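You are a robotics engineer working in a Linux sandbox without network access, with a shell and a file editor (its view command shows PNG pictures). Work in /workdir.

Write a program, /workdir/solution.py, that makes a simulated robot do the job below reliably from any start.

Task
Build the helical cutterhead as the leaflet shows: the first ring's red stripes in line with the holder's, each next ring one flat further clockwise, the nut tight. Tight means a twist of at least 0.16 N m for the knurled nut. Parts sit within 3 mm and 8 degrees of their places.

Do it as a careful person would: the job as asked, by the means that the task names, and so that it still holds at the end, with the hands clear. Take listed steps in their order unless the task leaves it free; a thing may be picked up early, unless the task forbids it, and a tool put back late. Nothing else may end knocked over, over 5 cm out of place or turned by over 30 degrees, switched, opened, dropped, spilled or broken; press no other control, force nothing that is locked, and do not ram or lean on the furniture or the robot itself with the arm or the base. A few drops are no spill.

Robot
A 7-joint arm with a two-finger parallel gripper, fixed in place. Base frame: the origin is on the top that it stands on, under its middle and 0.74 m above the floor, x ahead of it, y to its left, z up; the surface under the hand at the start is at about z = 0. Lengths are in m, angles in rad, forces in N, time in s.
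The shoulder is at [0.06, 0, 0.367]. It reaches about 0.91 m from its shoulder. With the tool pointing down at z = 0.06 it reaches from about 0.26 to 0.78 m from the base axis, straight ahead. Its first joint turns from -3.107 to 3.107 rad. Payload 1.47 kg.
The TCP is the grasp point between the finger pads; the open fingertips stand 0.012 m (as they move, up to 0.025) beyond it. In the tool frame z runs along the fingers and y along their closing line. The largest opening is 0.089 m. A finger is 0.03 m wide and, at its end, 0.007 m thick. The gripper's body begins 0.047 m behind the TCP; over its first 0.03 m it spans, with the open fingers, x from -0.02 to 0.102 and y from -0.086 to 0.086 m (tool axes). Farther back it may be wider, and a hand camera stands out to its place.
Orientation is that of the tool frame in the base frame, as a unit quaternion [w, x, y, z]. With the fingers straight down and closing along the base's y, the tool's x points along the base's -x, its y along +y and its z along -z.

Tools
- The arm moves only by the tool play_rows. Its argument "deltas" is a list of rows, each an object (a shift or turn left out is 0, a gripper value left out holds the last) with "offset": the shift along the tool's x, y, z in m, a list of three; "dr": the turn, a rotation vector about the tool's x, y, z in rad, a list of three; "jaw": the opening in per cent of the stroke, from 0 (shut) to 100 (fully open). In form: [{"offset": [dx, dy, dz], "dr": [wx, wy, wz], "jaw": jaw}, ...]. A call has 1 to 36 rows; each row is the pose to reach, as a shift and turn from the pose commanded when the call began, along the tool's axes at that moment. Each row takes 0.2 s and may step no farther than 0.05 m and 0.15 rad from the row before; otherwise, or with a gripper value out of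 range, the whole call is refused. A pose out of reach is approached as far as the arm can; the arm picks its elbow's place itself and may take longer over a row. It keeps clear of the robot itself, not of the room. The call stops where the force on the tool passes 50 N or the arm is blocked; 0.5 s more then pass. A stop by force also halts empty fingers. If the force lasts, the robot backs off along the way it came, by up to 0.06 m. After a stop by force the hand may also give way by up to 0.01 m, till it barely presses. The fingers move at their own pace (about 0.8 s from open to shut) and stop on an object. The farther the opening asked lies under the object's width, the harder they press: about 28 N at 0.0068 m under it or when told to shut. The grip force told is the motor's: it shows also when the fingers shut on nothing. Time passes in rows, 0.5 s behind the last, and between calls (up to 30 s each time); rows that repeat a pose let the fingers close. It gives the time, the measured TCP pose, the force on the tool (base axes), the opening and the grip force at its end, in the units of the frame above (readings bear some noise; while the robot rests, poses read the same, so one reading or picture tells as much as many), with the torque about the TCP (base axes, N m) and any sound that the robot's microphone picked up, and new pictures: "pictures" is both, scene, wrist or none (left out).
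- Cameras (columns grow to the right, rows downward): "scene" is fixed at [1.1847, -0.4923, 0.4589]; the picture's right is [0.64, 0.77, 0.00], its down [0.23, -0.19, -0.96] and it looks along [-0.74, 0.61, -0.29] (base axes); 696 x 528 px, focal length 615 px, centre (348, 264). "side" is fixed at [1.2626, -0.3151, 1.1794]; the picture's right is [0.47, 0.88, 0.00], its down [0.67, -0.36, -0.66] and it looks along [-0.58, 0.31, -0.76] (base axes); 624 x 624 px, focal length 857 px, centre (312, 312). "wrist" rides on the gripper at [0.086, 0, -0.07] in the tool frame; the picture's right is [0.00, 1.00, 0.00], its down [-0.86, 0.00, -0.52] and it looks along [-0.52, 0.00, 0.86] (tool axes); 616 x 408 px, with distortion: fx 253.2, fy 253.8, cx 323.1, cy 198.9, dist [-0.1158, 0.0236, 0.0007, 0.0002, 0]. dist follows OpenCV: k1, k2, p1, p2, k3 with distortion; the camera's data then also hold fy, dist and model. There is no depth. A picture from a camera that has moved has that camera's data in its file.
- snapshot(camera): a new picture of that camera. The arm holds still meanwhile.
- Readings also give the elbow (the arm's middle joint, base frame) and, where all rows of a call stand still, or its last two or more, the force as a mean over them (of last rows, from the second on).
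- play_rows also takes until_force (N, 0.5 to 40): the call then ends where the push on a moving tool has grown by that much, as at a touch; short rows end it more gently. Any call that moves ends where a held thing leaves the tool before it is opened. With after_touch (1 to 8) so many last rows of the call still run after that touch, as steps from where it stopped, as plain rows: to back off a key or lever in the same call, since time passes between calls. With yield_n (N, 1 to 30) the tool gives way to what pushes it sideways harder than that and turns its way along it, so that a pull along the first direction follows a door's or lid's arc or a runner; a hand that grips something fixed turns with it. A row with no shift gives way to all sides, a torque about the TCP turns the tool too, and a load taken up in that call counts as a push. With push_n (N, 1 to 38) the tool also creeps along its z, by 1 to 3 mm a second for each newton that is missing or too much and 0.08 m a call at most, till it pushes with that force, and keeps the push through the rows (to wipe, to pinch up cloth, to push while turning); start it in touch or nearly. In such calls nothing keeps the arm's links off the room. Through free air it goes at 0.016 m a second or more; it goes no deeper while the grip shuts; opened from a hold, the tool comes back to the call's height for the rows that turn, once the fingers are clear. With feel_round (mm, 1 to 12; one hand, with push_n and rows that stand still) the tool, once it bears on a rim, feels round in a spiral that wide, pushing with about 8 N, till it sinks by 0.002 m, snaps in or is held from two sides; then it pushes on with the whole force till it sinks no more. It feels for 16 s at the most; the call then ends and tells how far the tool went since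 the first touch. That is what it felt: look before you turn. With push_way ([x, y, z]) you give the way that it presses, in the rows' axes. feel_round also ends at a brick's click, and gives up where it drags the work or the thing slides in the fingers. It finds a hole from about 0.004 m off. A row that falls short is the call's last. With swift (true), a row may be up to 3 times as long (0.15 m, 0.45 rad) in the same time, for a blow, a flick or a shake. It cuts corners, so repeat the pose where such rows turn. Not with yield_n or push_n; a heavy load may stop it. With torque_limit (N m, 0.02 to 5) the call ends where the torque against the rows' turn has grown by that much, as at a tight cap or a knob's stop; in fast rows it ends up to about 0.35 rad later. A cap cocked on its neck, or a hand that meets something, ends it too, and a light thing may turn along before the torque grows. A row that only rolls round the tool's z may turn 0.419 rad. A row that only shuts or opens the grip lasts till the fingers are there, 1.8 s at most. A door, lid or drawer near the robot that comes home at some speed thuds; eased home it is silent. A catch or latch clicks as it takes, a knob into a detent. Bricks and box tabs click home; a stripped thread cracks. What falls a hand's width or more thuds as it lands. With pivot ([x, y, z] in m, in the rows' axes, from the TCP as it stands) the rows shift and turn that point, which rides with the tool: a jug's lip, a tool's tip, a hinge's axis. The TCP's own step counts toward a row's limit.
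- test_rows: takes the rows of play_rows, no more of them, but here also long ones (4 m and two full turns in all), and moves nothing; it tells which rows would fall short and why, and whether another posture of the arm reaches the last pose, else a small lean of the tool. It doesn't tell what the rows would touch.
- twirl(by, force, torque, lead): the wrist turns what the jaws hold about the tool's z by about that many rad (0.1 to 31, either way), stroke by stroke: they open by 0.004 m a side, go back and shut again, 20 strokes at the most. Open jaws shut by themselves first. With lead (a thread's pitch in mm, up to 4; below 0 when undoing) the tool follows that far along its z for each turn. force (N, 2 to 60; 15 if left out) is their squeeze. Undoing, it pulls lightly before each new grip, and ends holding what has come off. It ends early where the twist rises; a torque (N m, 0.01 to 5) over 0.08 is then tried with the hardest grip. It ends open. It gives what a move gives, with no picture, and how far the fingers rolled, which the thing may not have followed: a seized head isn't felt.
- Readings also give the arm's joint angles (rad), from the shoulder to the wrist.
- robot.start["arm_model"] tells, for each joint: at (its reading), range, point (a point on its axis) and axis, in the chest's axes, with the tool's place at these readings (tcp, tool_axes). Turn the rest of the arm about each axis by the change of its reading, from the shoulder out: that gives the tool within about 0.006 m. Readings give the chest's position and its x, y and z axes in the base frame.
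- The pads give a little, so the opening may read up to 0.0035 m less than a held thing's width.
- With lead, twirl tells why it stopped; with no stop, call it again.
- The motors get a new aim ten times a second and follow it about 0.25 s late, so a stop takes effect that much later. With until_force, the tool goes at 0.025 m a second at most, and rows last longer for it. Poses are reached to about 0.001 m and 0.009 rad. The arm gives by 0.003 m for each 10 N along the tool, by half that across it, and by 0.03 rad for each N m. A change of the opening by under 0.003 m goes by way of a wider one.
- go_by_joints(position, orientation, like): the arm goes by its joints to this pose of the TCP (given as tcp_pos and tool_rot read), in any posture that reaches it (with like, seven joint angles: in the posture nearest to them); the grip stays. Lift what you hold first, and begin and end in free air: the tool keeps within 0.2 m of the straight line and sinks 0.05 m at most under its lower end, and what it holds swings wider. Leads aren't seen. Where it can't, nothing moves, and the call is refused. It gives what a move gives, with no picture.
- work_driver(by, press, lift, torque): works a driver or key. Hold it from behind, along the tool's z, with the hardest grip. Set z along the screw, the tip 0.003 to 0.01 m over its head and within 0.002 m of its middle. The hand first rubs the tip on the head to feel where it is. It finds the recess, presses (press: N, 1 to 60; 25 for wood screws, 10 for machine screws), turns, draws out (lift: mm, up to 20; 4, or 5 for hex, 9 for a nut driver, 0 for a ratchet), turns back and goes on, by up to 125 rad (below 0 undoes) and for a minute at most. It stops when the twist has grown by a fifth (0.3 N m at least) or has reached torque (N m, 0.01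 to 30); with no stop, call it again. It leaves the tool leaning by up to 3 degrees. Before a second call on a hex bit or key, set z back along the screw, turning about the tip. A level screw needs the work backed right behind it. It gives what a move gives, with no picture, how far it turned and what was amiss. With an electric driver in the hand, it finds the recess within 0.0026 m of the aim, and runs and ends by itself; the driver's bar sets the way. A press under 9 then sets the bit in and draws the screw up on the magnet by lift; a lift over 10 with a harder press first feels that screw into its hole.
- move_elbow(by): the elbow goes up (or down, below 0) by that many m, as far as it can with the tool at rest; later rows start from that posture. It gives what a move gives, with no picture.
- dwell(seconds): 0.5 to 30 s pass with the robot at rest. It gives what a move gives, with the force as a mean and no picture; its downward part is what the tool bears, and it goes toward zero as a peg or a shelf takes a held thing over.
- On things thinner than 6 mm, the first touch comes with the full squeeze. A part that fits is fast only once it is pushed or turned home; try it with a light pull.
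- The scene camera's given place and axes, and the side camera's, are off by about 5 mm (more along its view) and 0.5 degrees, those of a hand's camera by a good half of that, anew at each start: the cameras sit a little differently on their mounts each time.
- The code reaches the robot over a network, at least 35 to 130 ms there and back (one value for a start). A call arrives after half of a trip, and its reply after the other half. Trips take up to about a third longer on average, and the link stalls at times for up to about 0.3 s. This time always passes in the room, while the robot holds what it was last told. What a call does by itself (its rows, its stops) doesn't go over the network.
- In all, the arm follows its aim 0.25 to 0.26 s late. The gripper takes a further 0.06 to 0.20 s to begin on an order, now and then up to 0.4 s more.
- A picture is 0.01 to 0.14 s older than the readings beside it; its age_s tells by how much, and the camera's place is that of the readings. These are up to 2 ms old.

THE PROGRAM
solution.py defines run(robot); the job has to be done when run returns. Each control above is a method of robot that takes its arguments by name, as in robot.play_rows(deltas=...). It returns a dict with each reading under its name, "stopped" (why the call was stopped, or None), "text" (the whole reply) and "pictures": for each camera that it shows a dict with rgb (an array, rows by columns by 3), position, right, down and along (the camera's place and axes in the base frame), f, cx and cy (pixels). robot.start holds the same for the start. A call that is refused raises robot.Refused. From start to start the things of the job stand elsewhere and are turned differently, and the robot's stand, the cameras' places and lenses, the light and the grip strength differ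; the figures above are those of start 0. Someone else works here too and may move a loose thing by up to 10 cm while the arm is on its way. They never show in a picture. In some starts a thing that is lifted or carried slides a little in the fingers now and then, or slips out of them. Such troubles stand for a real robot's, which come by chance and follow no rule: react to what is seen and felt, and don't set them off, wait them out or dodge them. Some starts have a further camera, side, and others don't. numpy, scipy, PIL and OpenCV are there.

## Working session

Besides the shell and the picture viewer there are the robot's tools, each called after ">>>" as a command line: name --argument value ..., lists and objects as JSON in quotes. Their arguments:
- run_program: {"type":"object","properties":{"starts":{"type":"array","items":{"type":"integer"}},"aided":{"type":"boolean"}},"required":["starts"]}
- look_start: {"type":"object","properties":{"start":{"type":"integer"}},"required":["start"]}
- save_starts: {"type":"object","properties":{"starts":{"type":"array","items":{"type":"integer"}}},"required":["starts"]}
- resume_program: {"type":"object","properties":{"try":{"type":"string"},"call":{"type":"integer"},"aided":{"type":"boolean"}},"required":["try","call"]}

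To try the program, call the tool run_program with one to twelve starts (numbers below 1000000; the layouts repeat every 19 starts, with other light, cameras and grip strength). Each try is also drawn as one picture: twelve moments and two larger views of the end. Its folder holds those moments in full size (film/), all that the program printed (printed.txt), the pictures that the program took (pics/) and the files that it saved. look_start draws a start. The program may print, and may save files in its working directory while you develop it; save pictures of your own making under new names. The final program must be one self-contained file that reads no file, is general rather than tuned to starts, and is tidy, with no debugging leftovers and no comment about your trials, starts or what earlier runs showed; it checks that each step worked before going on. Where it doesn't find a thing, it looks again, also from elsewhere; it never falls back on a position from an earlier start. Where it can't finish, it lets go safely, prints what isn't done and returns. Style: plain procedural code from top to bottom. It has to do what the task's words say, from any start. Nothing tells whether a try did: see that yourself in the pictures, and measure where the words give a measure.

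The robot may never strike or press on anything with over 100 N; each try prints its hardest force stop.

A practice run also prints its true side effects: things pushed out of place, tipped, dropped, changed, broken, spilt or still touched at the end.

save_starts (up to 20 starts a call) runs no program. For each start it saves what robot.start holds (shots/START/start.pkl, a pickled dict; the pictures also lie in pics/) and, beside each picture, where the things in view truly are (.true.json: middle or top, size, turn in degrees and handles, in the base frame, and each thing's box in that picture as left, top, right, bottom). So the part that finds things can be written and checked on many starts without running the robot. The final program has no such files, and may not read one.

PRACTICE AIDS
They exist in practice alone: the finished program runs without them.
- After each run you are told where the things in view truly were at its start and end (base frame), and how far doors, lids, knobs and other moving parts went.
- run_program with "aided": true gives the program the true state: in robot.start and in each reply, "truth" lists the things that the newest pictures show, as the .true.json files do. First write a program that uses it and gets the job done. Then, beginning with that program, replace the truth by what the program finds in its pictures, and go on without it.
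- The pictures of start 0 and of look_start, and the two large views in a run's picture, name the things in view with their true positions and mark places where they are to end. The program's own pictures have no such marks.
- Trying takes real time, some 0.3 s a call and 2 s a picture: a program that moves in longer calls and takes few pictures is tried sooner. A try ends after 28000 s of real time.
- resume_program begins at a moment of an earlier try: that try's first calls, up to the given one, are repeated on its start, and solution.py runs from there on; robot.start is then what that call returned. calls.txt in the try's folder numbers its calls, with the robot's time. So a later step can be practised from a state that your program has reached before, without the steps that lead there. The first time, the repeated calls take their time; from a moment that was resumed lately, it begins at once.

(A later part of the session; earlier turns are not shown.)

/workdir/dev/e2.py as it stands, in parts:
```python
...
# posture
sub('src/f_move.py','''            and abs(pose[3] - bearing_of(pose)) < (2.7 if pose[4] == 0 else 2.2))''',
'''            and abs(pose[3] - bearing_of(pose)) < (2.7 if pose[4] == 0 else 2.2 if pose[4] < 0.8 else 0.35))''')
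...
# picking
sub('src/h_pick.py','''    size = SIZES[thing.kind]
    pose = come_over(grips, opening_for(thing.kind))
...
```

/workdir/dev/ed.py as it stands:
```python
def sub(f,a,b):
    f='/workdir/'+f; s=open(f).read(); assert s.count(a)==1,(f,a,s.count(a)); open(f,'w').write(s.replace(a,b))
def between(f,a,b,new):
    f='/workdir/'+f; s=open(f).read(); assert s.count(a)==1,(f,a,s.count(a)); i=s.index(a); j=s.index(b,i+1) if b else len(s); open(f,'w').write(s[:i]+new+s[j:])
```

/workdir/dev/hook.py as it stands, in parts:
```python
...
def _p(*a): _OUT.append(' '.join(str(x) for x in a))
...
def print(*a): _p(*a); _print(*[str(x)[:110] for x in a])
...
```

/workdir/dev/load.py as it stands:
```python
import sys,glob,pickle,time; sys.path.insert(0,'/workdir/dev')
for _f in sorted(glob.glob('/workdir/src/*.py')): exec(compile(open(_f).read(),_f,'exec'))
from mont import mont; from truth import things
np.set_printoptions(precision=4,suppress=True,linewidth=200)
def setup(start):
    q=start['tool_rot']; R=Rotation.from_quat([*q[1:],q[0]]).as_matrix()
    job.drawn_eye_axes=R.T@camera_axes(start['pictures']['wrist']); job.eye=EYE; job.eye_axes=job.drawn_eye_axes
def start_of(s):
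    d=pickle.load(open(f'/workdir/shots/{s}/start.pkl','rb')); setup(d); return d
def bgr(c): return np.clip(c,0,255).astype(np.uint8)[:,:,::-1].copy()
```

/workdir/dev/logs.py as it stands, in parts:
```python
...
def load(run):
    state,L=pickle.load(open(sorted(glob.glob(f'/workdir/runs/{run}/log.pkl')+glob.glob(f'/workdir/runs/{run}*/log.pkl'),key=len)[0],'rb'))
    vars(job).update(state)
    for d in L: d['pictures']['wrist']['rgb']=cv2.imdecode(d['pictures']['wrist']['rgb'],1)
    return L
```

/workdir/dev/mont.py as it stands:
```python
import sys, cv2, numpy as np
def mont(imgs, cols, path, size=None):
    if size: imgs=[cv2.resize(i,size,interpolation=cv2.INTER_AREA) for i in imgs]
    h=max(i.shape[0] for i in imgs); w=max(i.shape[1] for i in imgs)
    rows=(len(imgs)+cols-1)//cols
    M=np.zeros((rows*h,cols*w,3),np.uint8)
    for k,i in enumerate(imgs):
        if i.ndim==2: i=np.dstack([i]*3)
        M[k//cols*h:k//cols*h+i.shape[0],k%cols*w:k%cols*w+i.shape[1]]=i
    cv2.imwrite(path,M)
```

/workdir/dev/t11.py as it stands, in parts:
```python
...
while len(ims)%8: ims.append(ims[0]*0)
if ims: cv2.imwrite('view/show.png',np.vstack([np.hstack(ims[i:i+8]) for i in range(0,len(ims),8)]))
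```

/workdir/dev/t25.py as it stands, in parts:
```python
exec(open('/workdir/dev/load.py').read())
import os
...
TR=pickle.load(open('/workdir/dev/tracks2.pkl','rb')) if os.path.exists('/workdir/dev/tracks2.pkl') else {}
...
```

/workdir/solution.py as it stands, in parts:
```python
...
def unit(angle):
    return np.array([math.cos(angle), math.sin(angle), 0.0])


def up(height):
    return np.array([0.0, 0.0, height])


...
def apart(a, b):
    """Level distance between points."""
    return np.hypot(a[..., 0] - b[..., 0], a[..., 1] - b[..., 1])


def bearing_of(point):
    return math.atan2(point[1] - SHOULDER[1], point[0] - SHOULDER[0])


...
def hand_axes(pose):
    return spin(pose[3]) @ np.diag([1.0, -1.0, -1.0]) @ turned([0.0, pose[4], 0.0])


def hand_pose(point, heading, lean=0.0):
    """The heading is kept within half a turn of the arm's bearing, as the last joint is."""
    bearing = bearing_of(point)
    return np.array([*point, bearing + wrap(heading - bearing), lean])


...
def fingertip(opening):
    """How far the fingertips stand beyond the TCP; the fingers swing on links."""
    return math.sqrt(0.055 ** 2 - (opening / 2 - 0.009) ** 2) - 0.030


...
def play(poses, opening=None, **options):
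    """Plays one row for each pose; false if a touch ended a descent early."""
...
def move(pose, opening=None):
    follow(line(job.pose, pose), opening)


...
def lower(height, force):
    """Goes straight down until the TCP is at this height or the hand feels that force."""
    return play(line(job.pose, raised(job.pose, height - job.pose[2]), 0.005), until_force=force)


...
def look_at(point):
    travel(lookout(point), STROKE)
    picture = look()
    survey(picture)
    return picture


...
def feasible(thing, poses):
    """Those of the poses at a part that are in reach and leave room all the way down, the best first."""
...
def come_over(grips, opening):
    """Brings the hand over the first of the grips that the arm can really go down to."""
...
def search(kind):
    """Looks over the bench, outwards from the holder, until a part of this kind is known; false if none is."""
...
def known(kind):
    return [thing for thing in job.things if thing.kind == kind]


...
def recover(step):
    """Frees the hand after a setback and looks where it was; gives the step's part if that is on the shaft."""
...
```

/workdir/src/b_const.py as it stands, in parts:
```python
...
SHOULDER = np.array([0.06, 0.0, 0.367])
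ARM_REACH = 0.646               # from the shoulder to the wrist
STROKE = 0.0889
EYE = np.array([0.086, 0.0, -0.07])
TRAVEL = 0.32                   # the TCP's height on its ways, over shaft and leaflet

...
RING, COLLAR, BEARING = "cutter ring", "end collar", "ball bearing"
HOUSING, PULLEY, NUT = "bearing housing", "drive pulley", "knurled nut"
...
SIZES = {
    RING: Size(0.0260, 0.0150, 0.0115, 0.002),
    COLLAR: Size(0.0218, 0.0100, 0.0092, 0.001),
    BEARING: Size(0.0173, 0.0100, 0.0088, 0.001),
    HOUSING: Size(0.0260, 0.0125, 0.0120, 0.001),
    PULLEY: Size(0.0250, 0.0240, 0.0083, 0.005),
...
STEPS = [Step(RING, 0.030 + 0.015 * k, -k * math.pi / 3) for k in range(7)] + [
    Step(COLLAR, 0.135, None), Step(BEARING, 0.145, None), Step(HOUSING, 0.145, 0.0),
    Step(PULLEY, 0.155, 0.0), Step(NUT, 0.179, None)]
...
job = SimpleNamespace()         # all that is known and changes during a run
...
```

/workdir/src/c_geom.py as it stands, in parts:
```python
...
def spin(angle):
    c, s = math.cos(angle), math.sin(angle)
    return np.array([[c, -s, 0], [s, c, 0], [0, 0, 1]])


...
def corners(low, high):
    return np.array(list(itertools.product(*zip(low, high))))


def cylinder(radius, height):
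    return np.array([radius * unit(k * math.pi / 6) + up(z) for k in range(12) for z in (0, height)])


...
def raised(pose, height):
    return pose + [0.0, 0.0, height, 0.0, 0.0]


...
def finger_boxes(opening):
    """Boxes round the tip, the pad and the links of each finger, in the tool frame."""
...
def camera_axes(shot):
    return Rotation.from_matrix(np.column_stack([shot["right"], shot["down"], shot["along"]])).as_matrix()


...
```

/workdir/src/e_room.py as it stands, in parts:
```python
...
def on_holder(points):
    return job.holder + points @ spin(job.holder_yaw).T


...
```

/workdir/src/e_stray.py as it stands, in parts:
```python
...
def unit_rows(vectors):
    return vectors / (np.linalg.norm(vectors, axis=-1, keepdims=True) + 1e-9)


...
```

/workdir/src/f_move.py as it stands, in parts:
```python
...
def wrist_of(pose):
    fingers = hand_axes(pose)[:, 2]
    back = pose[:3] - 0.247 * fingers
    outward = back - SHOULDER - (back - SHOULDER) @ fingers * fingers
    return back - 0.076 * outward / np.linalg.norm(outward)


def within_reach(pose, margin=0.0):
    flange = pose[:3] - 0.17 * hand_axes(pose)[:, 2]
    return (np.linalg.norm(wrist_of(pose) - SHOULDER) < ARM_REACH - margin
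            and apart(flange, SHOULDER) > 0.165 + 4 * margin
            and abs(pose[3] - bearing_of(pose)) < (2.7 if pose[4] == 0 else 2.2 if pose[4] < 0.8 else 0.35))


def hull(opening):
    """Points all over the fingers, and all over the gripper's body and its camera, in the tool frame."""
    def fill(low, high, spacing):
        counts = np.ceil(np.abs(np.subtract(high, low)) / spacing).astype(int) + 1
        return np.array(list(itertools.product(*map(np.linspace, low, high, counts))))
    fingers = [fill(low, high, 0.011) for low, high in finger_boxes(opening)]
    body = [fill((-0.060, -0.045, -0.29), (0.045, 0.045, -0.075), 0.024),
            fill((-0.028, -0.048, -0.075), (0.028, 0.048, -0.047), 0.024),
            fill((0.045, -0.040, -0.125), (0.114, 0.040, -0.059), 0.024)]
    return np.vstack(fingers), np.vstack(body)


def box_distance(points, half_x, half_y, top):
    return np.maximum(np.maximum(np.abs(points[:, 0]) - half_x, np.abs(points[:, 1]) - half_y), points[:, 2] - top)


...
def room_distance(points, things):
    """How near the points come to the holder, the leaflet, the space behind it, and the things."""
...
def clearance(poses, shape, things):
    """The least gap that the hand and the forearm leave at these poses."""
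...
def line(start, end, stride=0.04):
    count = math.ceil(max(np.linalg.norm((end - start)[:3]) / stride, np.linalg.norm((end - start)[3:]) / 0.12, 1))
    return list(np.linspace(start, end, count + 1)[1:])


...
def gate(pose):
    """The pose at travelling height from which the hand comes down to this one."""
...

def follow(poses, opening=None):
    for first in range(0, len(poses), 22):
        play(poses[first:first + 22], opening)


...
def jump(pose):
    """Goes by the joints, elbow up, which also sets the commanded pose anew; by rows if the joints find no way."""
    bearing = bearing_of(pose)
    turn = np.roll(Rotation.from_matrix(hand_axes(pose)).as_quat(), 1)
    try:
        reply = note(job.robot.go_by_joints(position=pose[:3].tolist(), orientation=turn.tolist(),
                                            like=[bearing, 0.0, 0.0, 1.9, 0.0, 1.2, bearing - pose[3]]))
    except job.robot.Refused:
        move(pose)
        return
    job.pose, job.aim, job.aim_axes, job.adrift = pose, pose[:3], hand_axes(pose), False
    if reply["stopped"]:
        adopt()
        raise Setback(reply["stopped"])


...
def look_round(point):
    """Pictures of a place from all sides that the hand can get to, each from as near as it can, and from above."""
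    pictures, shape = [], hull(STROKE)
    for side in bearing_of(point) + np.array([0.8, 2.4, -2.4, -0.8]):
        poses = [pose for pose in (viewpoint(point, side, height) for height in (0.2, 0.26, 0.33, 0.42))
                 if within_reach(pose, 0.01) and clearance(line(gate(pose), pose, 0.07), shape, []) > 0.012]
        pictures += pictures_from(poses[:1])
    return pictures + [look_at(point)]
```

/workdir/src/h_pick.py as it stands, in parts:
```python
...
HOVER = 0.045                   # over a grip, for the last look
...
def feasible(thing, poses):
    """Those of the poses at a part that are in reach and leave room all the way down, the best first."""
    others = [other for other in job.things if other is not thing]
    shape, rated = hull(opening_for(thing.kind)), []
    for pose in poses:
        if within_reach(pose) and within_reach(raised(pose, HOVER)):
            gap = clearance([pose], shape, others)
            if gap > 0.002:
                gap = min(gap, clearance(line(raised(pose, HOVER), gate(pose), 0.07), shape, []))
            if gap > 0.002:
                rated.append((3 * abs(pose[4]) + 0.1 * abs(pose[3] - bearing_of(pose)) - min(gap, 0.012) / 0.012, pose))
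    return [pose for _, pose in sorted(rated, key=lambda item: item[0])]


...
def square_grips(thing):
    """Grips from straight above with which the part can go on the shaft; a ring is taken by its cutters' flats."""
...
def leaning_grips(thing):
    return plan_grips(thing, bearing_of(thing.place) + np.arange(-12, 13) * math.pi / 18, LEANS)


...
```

```bash
cd /workdir && python3 - <<'E'
import sys; sys.path.insert(0,'dev')
from ed import *
sub('src/b_const.py','ARM_REACH = 0.646               # from the shoulder to the wrist\n','ARM_REACH = 0.646               # from the shoulder to the wrist\nARM_FOLD = 0.16                 # any nearer, the elbow is at its stop and swings out sideways\n')
sub('src/f_move.py','    return (np.linalg.norm(wrist_of(pose) - SHOULDER) < ARM_REACH - margin\n','    return (ARM_FOLD < np.linalg.norm(wrist_of(pose) - SHOULDER) < ARM_REACH - margin\n')
sub('src/h_pick.py','''        if within_reach(pose) and within_reach(raised(pose, HOVER)):
            gap = clearance([pose], shape, others)
            if gap > 0.002:
                gap = min(gap, clearance(line(raised(pose, HOVER), gate(pose), 0.07), shape, []))
            if gap > 0.002:
''','''        if within_reach(pose) and within_reach(raised(pose, HOVER)):
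            gap = clearance([pose], shape, others)
            if gap > 0.002:
                gap = min(gap, way_clearance(raised(pose, HOVER), shape))
            if gap > 0.002:
''')
sub('src/f_move.py','''def follow(poses, opening=None):''','''def way_clearance(pose, shape):
    """The least gap on the way down to a pose; none if the arm can't follow that way."""
    way = [pose] + line(pose, gate(pose), 0.05)
    return clearance(way, shape, []) if all(map(within_reach, way)) else 0.0


def follow(poses, opening=None):''')
sub('src/f_move.py',"clearance(line(gate(pose), pose, 0.07), shape, []) > 0.012]","way_clearance(pose, shape) > 0.012]")
E
cat > dev/t27.py <<'E'
exec(open('/workdir/dev/t25.py').read().split("if __name__")[0])
from multiprocessing import Pool
if len(sys.argv)>3: exec(open(sys.argv[3]).read())
vars(job).update(TR[sys.argv[1]]); job.things=[]
kind={k.split()[-1]:k for k in SIZES}[sys.argv[2]]
job.stack={RING:0.12,COLLAR:0.135,BEARING:0.145,HOUSING:0.155,PULLEY:0.158,NUT:0.179}[kind]
def cell(a):
    x,y=a; p=on_holder(np.array([x,y,0])); R=SIZES[kind].radius
    if room_distance(p+cylinder(R,0.01),[])<0: return ' '
    t=SimpleNamespace(kind=kind,place=p,axes=spin(0.3))
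    return '.' if square_grips(t) else '+' if leaning_grips(t) else 'p' if 'nudges' in globals() and nudges(t) else 'X'
xs=np.arange(-0.13,0.131,0.01); ys=np.arange(0.16,-0.111,-0.01)
with Pool(2) as P: out=P.map(cell,[(x,y) for y in ys for x in xs],8)
for i,y in enumerate(ys): print('%4.0f'%(y*1000),' '.join(out[i*len(xs):(i+1)*len(xs)]))
print(out.count('X'))
E
time python3 dev/t27.py 014_start7 nut; time python3 dev/t27.py 014_start7 ring
```

```text
 160                                                      
 150                         X X X X X X X X X X X . . . .
 140 . . . . . . . . . . . + + + + + . . . . . . . . . . .
 130 . . . . . . . . . + + + . . . . . . . . . . . . . . .
 120 . . . . . . . . . . . . . . . . . . . . . . . . . . .
 110 . . . . . . . . . . . . . . . . . . . . . . . . . . .
 100 . . . . . . . . . . . . . . . . . . . . . . . . . . .
  90 . . . . . . . . . . . . . . . . . . . . . . . . . . .
  80 . . . . . . . . . . + + X X + + + . . . . . . . . . .
  70 . . . . . . . . + X X X X X X X X X X . . . . . . . .
  60 . . . . . . .                           . . . . . . .
  50 . . . . . .                               . . . . . .
  40 . . . . . .                               . . . . . .
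  30 . . . . . +                               X . . . . .
  20 . . . . . +                               X . . . . .
  10 . . . . . +                               X . . . . .
  -0 . . . . . X                               X . . . . .
 -10 . . . . . +                               X . . . . .
 -20 . . . . . +                               X . . . . .
 -30 . . . . . +                               X . . . . .
 -40 . . . . + +                               . . . . . .
 -50 . . . . . +                               . . . . . .
 -60 . . . . . . +                           . . . . . . .
 -70 . . . . . . . . + + + + + + + + + + + . . . . . . . .
 -80 . . . . . . . . . . + + + + + + + . . . . . . . . . .
 -90 . . . . . . . . . . . . . . . . . . . . . . . . . . .
-100 . . . . . . . . . . . . . . . . . . . . . . . . . . .
-110 . . . . . . . . . . . . . . . . . . . . . . . . . . .
31
 160                                                      
 150                                                      
 140                                 . . . . . . . . . . .
 130 . . . . . . . + + + + + + + + + + . . . . . . . . . .
 120 . . . . . + + + + + + + + + + + + . . . . . . . . . .
 110 . . . . + + + + + + + . . . . . . . . . . . . . . . .
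 100 . . . . . . . . . . . + + + + . . . . . . . . . . . .
  90 . . . . . + + + + + + + + + + + + + . . . . . . . . .
  80 . . . . . . . . . . X X X X X X X + . . . . . . . . .
  70 . . . . . . +                           + . . . . . .
  60 . . . . . +                                 . . . . .
  50 . . . . +                                   . . . . .
  40 . . . + +                                   . . . . .
  30 . . + + +                                   . . . . .
  20 . . + + +                                   . . . . .
  10 . . + + +                                   + . . . .
  -0 . . + + +                                   + . . . .
 -10 . . + + +                                   + . . . .
 -20 . . + + +                                   + . . . .
 -30 . . + + +                                   + . . . .
 -40 . . + + +                                   + . . . .
 -50 . . + + +                                   + . . . .
 -60 . . . + +                                 + . . . . .
 -70 . . . + + + +                           + . . . . . .
 -80 . . . . . . . . . + + + + + + + + . . . . . . . . . .
 -90 . . . . . . . . . + + + + + . . . . . . . . . . . . .
-100 . . . . . . . . . . . . . . . . . . . . . . . . . . .
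-110 . . . . . . . . . . . . . . . . . . . . . . . . . . .
7
real	0m11.448s
user	0m22.037s
sys	0m0.089s

real	0m8.705s
user	0m17.011s
sys	0m0.048s
```

```bash
cd /workdir && cat > dev/t28.py <<'E'
exec(open('/workdir/dev/load.py').read())
ims=[]
for s in range(19):
    d=pickle.load(open(f'/workdir/shots/{s}/start.pkl','rb'))
    R=Rotation.from_quat(np.roll(d['tool_rot'],-1)).as_matrix(); tcp=np.array(d['tcp_pos'])
    for name,sh in d['pictures'].items():
        if name=='wrist': continue
        A=camera_axes(sh); pos=np.array(sh['position'])
        def pr(P):
            l=(tcp+P@R.T-pos)@A; return l[:,:2]/l[:,2:]*sh['f']+[sh['cx'],sh['cy']]
        c=pr(np.array([[0,0,-0.12]]))[0]; sc=sh['f']/np.linalg.norm(tcp-pos); h=0.2*sc
        H,W=sh['rgb'].shape[:2]
        if c[0]<h/2 or c[0]>W-h/2 or c[1]<h*0.5 or c[1]>H-h*.6: continue
        k=200/h; M=np.array([[k,0,200-k*c[0]],[0,k,200-k*c[1]]]); im=cv2.warpAffine(sh['rgb'][...,::-1].copy(),M,(400,400),flags=cv2.INTER_CUBIC)
        for lo,hi in [((-0.060,-0.045,-0.29),(0.045,0.045,-0.075)),((-0.028,-0.048,-0.075),(0.028,0.048,-0.047)),((0.045,-0.040,-0.125),(0.114,0.040,-0.059))]:
            q=(pr(corners(lo,hi))-c)*k+200; cv2.polylines(im,[cv2.convexHull(q.astype(np.int32))],True,(0,0,255),1)
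        v=R.T@unit_rows(pos-tcp); cv2.putText(im,'%d %s %s'%(s,name,v.round(1)),(3,14),0,.45,(0,255,255)); ims.append((sc,im))
ims=[i for _,i in sorted(ims,key=lambda a:-a[0])][:12]
while len(ims)%4: ims.append(ims[0]*0)
cv2.imwrite('view/show.png',np.vstack([np.hstack(ims[i:i+4]) for i in range(0,len(ims),4)]))
E
python3 dev/t28.py
```

```text
(no output)
```

View /workdir/view/show.png

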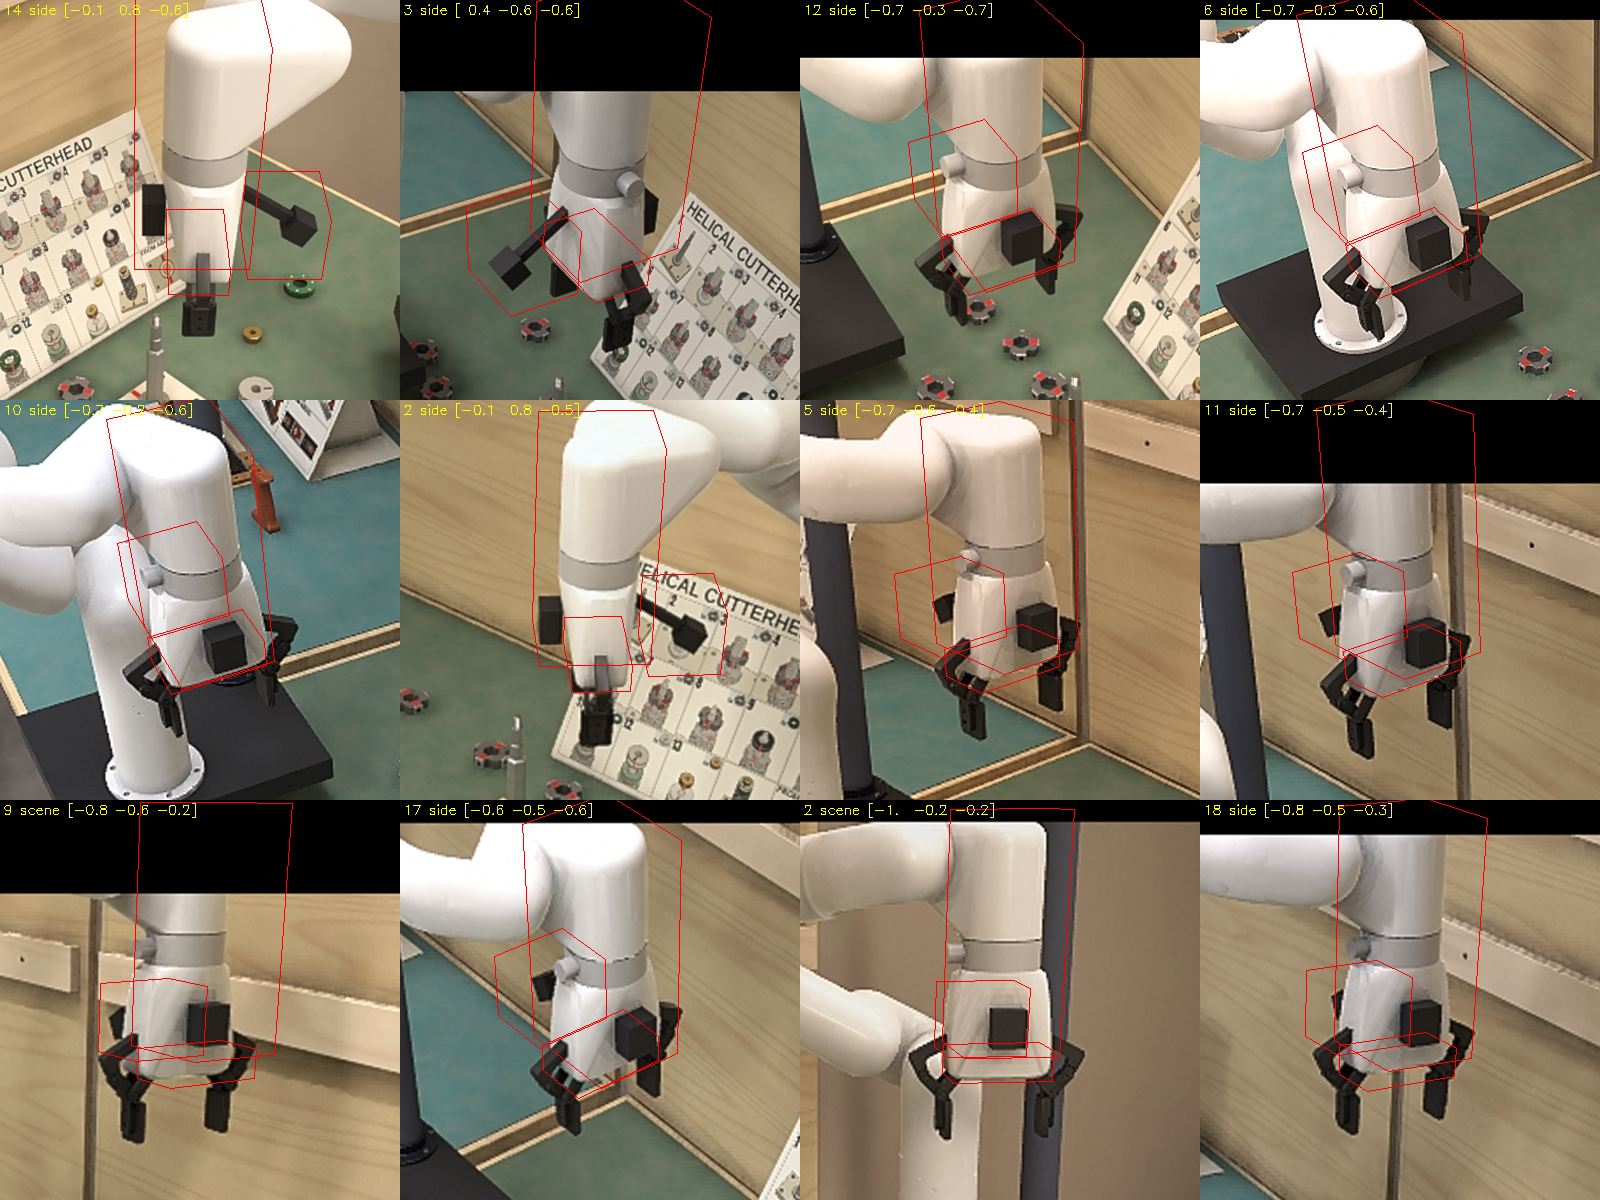

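```bash
cd /workdir && python3 - <<'E'
import sys; sys.path.insert(0,'dev')
from ed import *
sub('src/b_const.py','''TRAVEL = 0.32 ''','''BODY = [((-0.028, -0.048, -0.075), (0.028, 0.048, -0.047)),     # boxes in the tool frame: the palm,
        ((-0.038, -0.047, -0.290), (0.038, 0.047, -0.075)),     # the body and the wrist,
        ((-0.060, -0.022, -0.135), (-0.038, 0.022, -0.075)),    # the block on the back,
        ((-0.014, -0.060, -0.180), (0.014, -0.047, -0.150)),    # the plug,
        ((0.038, -0.022, -0.135), (0.114, 0.022, -0.055))]      # the camera
TRAVEL = 0.32 ''')
between('src/f_move.py','''    fingers = [fill(low, high, 0.011)''','def box_distance','''    return (np.vstack([fill(low, high, 0.011) for low, high in finger_boxes(opening)]),
            np.vstack([fill(low, high, 0.02) for low, high in BODY]))


''')
s=open('dev/t28.py').read()
i=s.index("for lo,hi in [(("); j=s.index("\n",i)
s=s[:i]+"for lo,hi in BODY:"+s[j:]
s=s.replace("ims=[i for _,i in sorted(ims,key=lambda a:-a[0])][:12]","ims=[i for _,i in sorted(ims,key=lambda a:-a[0])]; ims=[ims[i] for i in (0,1,2,5,10,11)]").replace("h=0.2*sc","h=0.2*sc; ").replace("k=200/h","k=380/h").replace("200-k*c[0]","260-k*c[0]").replace("200-k*c[1]","300-k*c[1]").replace("(400,400)","(520,560)").replace("*k+200","*k+[260,300]").replace("%4","%3").replace("i+4","i+3").replace("len(ims),4","len(ims),3")
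open('dev/t28.py','w').write(s)
E
python3 dev/t28.py; python3 dev/t27.py 014_start7 nut
```

```text
 160                                                      
 150                         X X X X X X X X X X X . . . .
 140 . . . . . . . . . . . . + + . . . . . . . . . . . . .
 130 . . . . . . . . . . . . . . . . . . . . . . . . . . .
 120 . . . . . . . . . . . . . . . . . . . . . . . . . . .
 110 . . . . . . . . . . . . . . . . . . . . . . . . . . .
 100 . . . . . . . . . . . . . . . . . . . . . . . . . . .
  90 . . . . . . . . . . . . . . . . . . . . . . . . . . .
  80 . . . . . . . . . . + + + + + + . . . . . . . . . . .
  70 . . . . . . . . . + X X X X X X X + + . . . . . . . .
  60 . . . . . . .                           . . . . . . .
  50 . . . . . .                               . . . . . .
  40 . . . . . .                               . . . . . .
  30 . . . . . +                               X . . . . .
  20 . . . . . +                               X . . . . .
  10 . . . . . +                               X . . . . .
  -0 . . . . . X                               X . . . . .
 -10 . . . . . +                               X . . . . .
 -20 . . . . . +                               X . . . . .
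 -30 . . . . . +                               X . . . . .
 -40 . . . . . +                               . . . . . .
 -50 . . . . . +                               . . . . . .
 -60 . . . . . . .                           . . . . . . .
 -70 . . . . . . . . + + + + + + + + + + . . . . . . . . .
 -80 . . . . . . . . . . . + + + + + + . . . . . . . . . .
 -90 . . . . . . . . . . . . . . . . . . . . . . . . . . .
-100 . . . . . . . . . . . . . . . . . . . . . . . . . . .
-110 . . . . . . . . . . . . . . . . . . . . . . . . . . .
26
```

View /workdir/view/show.png

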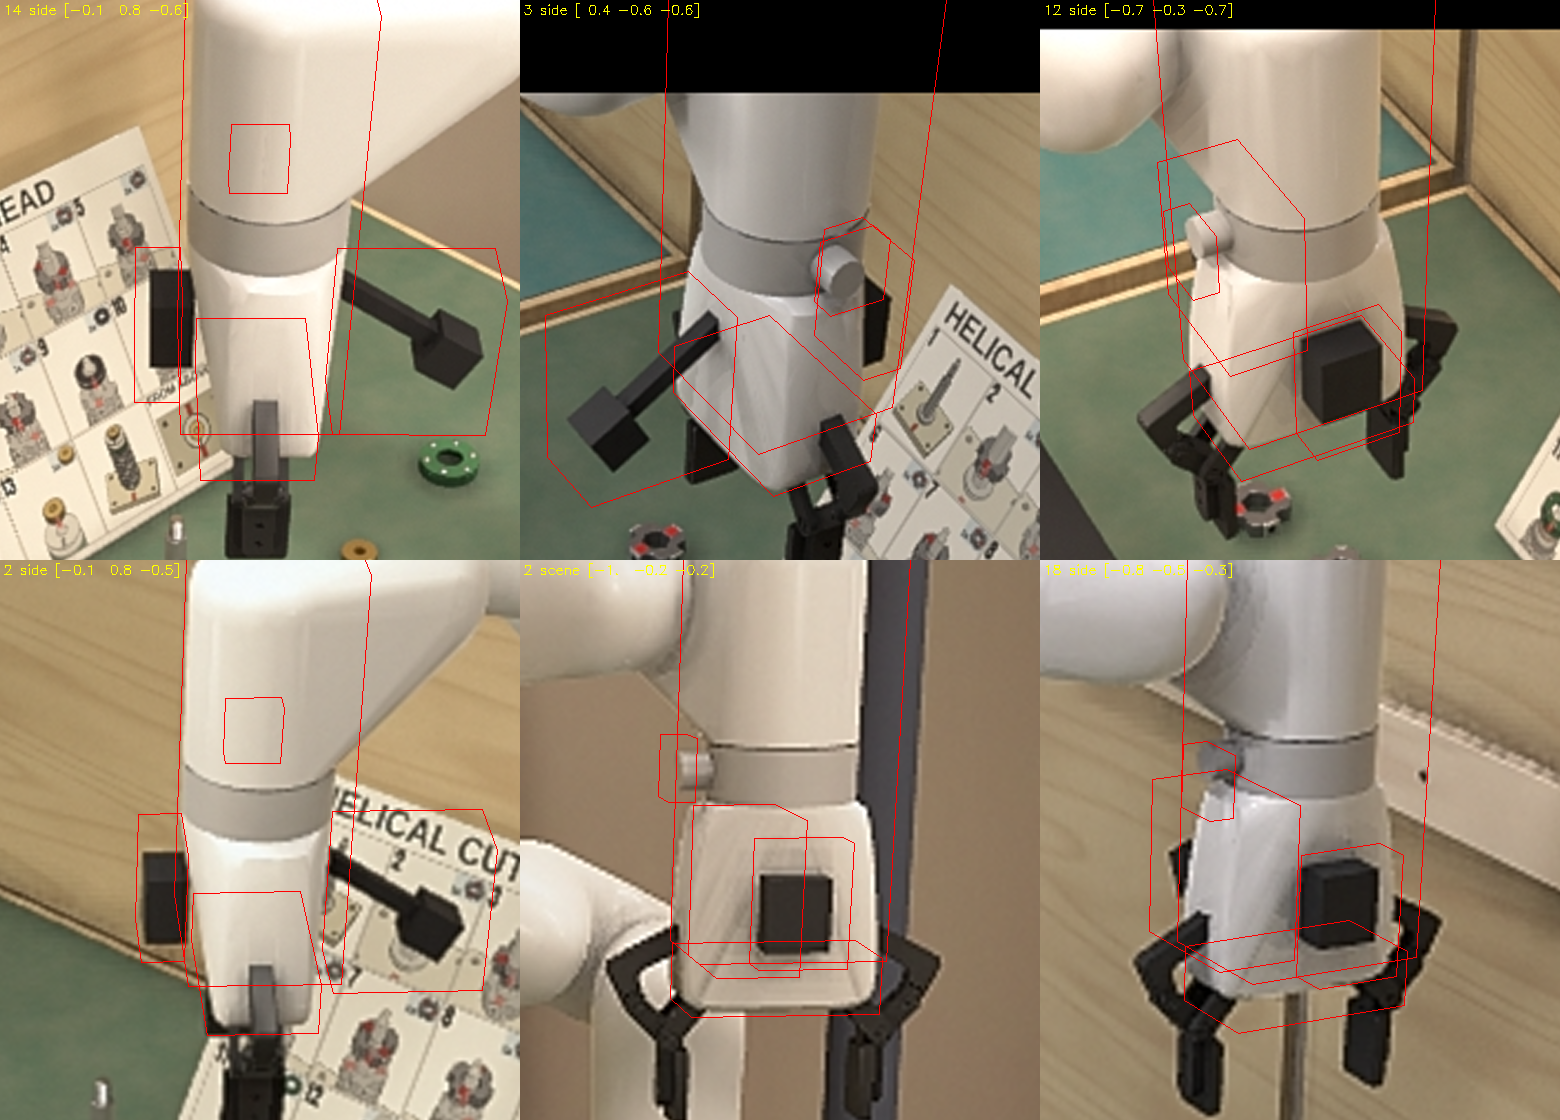

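```bash
cd /workdir && python3 - <<'E'
import sys; sys.path.insert(0,'dev')
from ed import *
sub('src/b_const.py','(0.114, 0.022, -0.055))]','(0.114, 0.022, -0.059))]')
E
cat > dev/exp.py <<'E'


# ---- experiment: dragging
def mount(step):
    if STEPS.index(step) not in (0, 7, 8, 9, 10, 11): return
    kind = step.kind; job.stack = 0.03; job.misses = 0
    search(kind); place = min(known(kind), key=lambda t: abs(apart(t.place, SHOULDER) - 0.5)).place
    for i, (lean, press) in enumerate([(0.0, 0.002), (0.45, 0.002), (-0.3, 0.002), (0.6, 0.003)]):
        try:
            look_at(place); thing = min(known(kind), key=lambda t: apart(t.place, place)); place = thing.place
            tr = lambda: min((t for t in job.robot.last['truth'] if t['name'] == kind), key=lambda t: apart(np.array(t['centre']), place))
            t0 = tr(); poses = []
            for heading in bearing_of(place) + np.arange(-6, 7) * 0.3:
                off = hand_axes([0, 0, 0, heading, lean]) @ [-0.015 * np.sign(lean), 0, fingertip(0.0)]
                poses.append(hand_pose(place + up(SIZES[kind].height) - off, heading, lean))
            pose = come_over(feasible(thing, poses), 0.0)
            if pose is None: _p('no pose', kind, lean); continue
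            touched = not lower(pose[2] - 0.008, 3); z = job.tcp[2] - pose[2]
            move(raised(job.pose, -press)); play([job.pose] * 2); f0 = np.array(job.reply['mean force'])
            way = unit(bearing_of(place) + math.pi + (0, 2.0, 4.0, 1.0)[i])
            follow(line(job.pose, job.pose + [*(0.025 * way), 0, 0], 0.004)); f1 = np.array(job.reply['force'])
            move(raised(job.pose, HOVER)); look_at(place); t1 = tr(); d = np.subtract(t1['centre'], t0['centre'])
            _p('DRAG', kind, 'lean', lean, 'touch', touched, '%.1f' % (z * 1000), f0, f1, 'moved %.0f aside %.0f tilt %d' % (d @ way * 1000, np.cross(way, d)[2] * 1000, t1['tilt']))
            place = np.array(t1['centre']) * [1, 1, 0]
        except Setback as s:
            _p('exp setback', s); recover(step)
E
cat src/*.py dev/hook.py dev/exp.py > solution.py; python3 -c "import ast;ast.parse(open('/workdir/solution.py').read())"
```

```text
(no output)
```

>>> run_program --starts '[11,2]' --aided true

```text
start 11: the program ran to its end; ended at 538 s after 301 calls; force stops 0; side effects: none; picture: runs/024_start11/film.png
truly, at the start (base frame, m): cutter ring middle [0.407, 0.113, 0.008], turned 177.0 degrees; cutter ring middle [0.396, -0.045, 0.008], turned 1.0 degrees; cutter ring middle [0.223, 0.083, 0.008], turned 137.0 degrees; cutter ring middle [0.581, 0.271, 0.008], turned 22.0 degrees; cutter ring middle [0.321, 0.06, 0.008], turned -19.0 degrees; cutter ring middle [0.244, 0.219, 0.008], turned -134.0 degrees; cutter ring middle [0.35, 0.213, 0.008], turned -64.0 degrees; end collar middle [0.706, 0.009, 0.005], turned -20.0 degrees; ball bearing middle [0.729, 0.173, 0.005], turned -105.0 degrees; bearing housing middle [0.576, 0.043, 0.007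], turned 166.0 degrees; drive pulley middle [0.779, -0.099, 0.012], turned 19.0 degrees; knurled nut middle [0.684, 0.09, 0.007], turned 5.0 degrees
truly, at the end (base frame, m): cutter ring middle [0.407, 0.113, 0.008], turned 177.0 degrees; cutter ring middle [0.396, -0.045, 0.008], turned 1.0 degrees; cutter ring middle [0.223, 0.083, 0.008], turned 137.0 degrees; cutter ring middle [0.587, 0.245, 0.008], turned 20.0 degrees; cutter ring middle [0.321, 0.06, 0.008], turned -19.0 degrees; cutter ring middle [0.244, 0.219, 0.008], turned -134.0 degrees; cutter ring middle [0.35, 0.213, 0.008], turned -64.0 degrees; end collar middle [0.694, -0.016, 0.005], turned -16.0 degrees; ball bearing middle [0.718, 0.153, 0.005], turned -111.0 degrees; bearing housing middle [0.565, 0.016, 0.007], turned 165.0 degrees; drive pulley middle [0.77, -0.143, 0.012], turned 24.0 degrees; knurled nut middle [0.678, 0.063, 0.007], turned 1.0 degrees; leaflet middle [0.514, 0.421, 0.133], turned 1.0 degrees
The cutterhead is built.
real 591 s, cpu 58 s, robot 538 s, calls 301

start 2: the program ran to its end; ended at 205 s after 108 calls; force stops 0; side effects: pressed on green panel with the arm or base; picture: runs/024_start2/film.png
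truly, at the start (base frame, m): cutter ring middle [0.677, -0.289, 0.008], turned -99.0 degrees; cutter ring middle [0.585, -0.322, 0.008], turned -173.0 degrees; cutter ring middle [0.742, -0.428, 0.008], turned -93.0 degrees; cutter ring middle [0.375, -0.384, 0.008], turned 36.0 degrees; cutter ring middle [0.65, -0.458, 0.008], turned 140.0 degrees; cutter ring middle [0.58, -0.625, 0.008], turned -154.0 degrees; cutter ring middle [0.468, -0.48, 0.008], turned -42.0 degrees; end collar middle [0.299, -0.095, 0.005], turned -156.0 degrees; ball bearing middle [0.533, -0.086, 0.005], turned 139.0 degrees; bearing housing middle [0.362, 0.083, 0.007], turned 133.0 degrees; drive pulley middle [0.302, -0.262, 0.012], turned -52.0 degrees; knurled nut middle [0.209, -0.07, 0.007], turned -175.0 degrees
truly, at the end (base frame, m): cutter ring middle [0.677, -0.289, 0.008], turned -99.0 degrees; cutter ring middle [0.585, -0.322, 0.008], turned -173.0 degrees; cutter ring middle [0.742, -0.428, 0.008], turned -93.0 degrees; cutter ring middle [0.346, -0.396, 0.008], turned 36.0 degrees; cutter ring middle [0.65, -0.458, 0.008], turned 140.0 degrees; cutter ring middle [0.58, -0.625, 0.008], turned -154.0 degrees; cutter ring middle [0.468, -0.48, 0.008], turned -42.0 degrees; end collar middle [0.276, -0.109, 0.005], turned -157.0 degrees; ball bearing middle [0.533, -0.086, 0.005], turned 139.0 degrees; bearing housing middle [0.362, 0.083, 0.007], turned 133.0 degrees; drive pulley middle [0.302, -0.262, 0.012], turned -52.0 degrees; knurled nut middle [0.209, -0.07, 0.007], turned -175.0 degrees; leaflet middle [0.166, -0.406, 0.133], turned 136.0 degrees
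Stopped: stopped in row 4: the arm was blocked (forearm on something outside); the commanded pose is now the m
real 236 s, cpu 22 s, robot 205 s, calls 108
```

```bash
cd /workdir; grep -h "DRAG\|no pose\|exp setback\|Error\|Trace" runs/024_start*/dev.txt | cut -c1-200
```

```text
DRAG cutter ring lean 0.0 touch True -0.4 [-1.8 -1.   4.1] [0.9 0.7 2.8] moved 20 aside 1 tilt 0
DRAG cutter ring lean 0.45 touch True -5.7 [-0.1 -0.2  2.7] [-1.8  1.1  3.8] moved 24 aside 1 tilt 0
DRAG cutter ring lean -0.3 touch True -4.6 [-0.7 -0.3  3.8] [-1.3 -1.6  2.8] moved 18 aside 2 tilt 0
DRAG cutter ring lean 0.6 touch False -7.9 [-1.4 -0.6  4.7] [-0.2  1.1  4.1] moved 20 aside 2 tilt 0
DRAG end collar lean 0.0 touch True -0.5 [-1.2 -0.2  3.5] [0.9 0.8 2.9] moved 21 aside -0 tilt 0
DRAG end collar lean 0.45 touch True -4.5 [-1.1 -0.2  3. ] [-1.1 -0.1  3.5] moved 25 aside 1 tilt 0
DRAG end collar lean -0.3 touch True -3.4 [-0.6 -0.3  2.9] [ 0.3 -1.1  2.3] moved 19 aside 5 tilt 0
DRAG end collar lean 0.6 touch True -6.8 [-1.9  0.3  4.6] [0.7 0.8 3. ] moved 24 aside 1 tilt 0
DRAG ball bearing lean 0.0 touch True -0.4 [-0.6 -0.3  3.2] [1.1 0.5 2.4] moved 24 aside -1 tilt 0
DRAG ball bearing lean 0.45 touch True -4.6 [-0.1 -0.5  3.1] [-0.2  0.3  1.3] moved 23 aside 2 tilt 0
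DRAG ball bearing lean -0.3 touch True -3.0 [-0.7 -0.3  2.6] [0.7 0.3 1.7] moved 24 aside 5 tilt 0
DRAG ball bearing lean 0.6 touch False -6.8 [-0.4 -1.9  6.1] [-0.2  1.4  4.8] moved 24 aside -4 tilt 0
DRAG bearing housing lean 0.0 touch True 0.7 [-2.   0.2  4.6] [ 1.3 -0.6  2.7] moved 22 aside 1 tilt 0
DRAG bearing housing lean 0.45 touch True -6.6 [-1.7  0.3  4.4] [-0.5  1.   2.9] moved 22 aside 3 tilt 0
DRAG bearing housing lean -0.3 touch True -2.5 [-0.5 -0.1  3.1] [-1.1 -0.4  3.5] moved 17 aside 2 tilt 0
DRAG bearing housing lean 0.6 touch False -7.7 [-1.  -0.   2.9] [-0.1  1.3  3.1] moved 24 aside 0 tilt 0
no pose drive pulley 0.0
DRAG drive pulley lean 0.45 touch True -4.0 [-0.1  0.5  2.7] [-0.4  1.3  3.2] moved 26 aside -1 tilt 0
no pose drive pulley -0.3
DRAG drive pulley lean 0.6 touch True -5.4 [-0.3  0.9  3. ] [1.2 1.3 3.7] moved 25 aside 1 tilt 0
DRAG knurled nut lean 0.0 touch True -0.4 [-1.4 -0.5  3.7] [0.9 0.  2.1] moved 22 aside 1 tilt 0
DRAG knurled nut lean 0.45 touch True -1.3 [-1.7 -0.5  3.7] [-1.4  1.3  3.4] moved 24 aside 0 tilt 0
DRAG knurled nut lean -0.3 touch True -1.6 [-1.6 -0.9  3.9] [-2.7 -1.4  4.2] moved 24 aside -0 tilt 0
DRAG knurled nut lean 0.6 touch True -1.1 [-1.  -0.3  3.7] [ 0.5 -0.5  4.7] moved 25 aside -0 tilt 0
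DRAG cutter ring lean 0.0 touch True -0.2 [ 0.5 -0.7  2.8] [ 0.5 -1.5  5.9] moved 21 aside -1 tilt 0
DRAG cutter ring lean 0.45 touch True -6.1 [-1.   0.2  3.8] [0.9 0.6 3.7] moved 23 aside 1 tilt 0
DRAG cutter ring lean -0.3 touch True -3.8 [-0.7  1.6  4.9] [-0.4  0.2  0. ] moved 15 aside -2 tilt 0
DRAG cutter ring lean 0.6 touch True -7.6 [-0.8  0.8  4.2] [ 0.6 -0.8  2.5] moved 22 aside 3 tilt 0
DRAG end collar lean 0.0 touch True -0.2 [-0.6  0.3  6.9] [0.  0.1 7.6] moved 25 aside 0 tilt 0
exp setback stopped in row 19: the arm was blocked (forearm on something outside); the commanded pose is now the measured one
```

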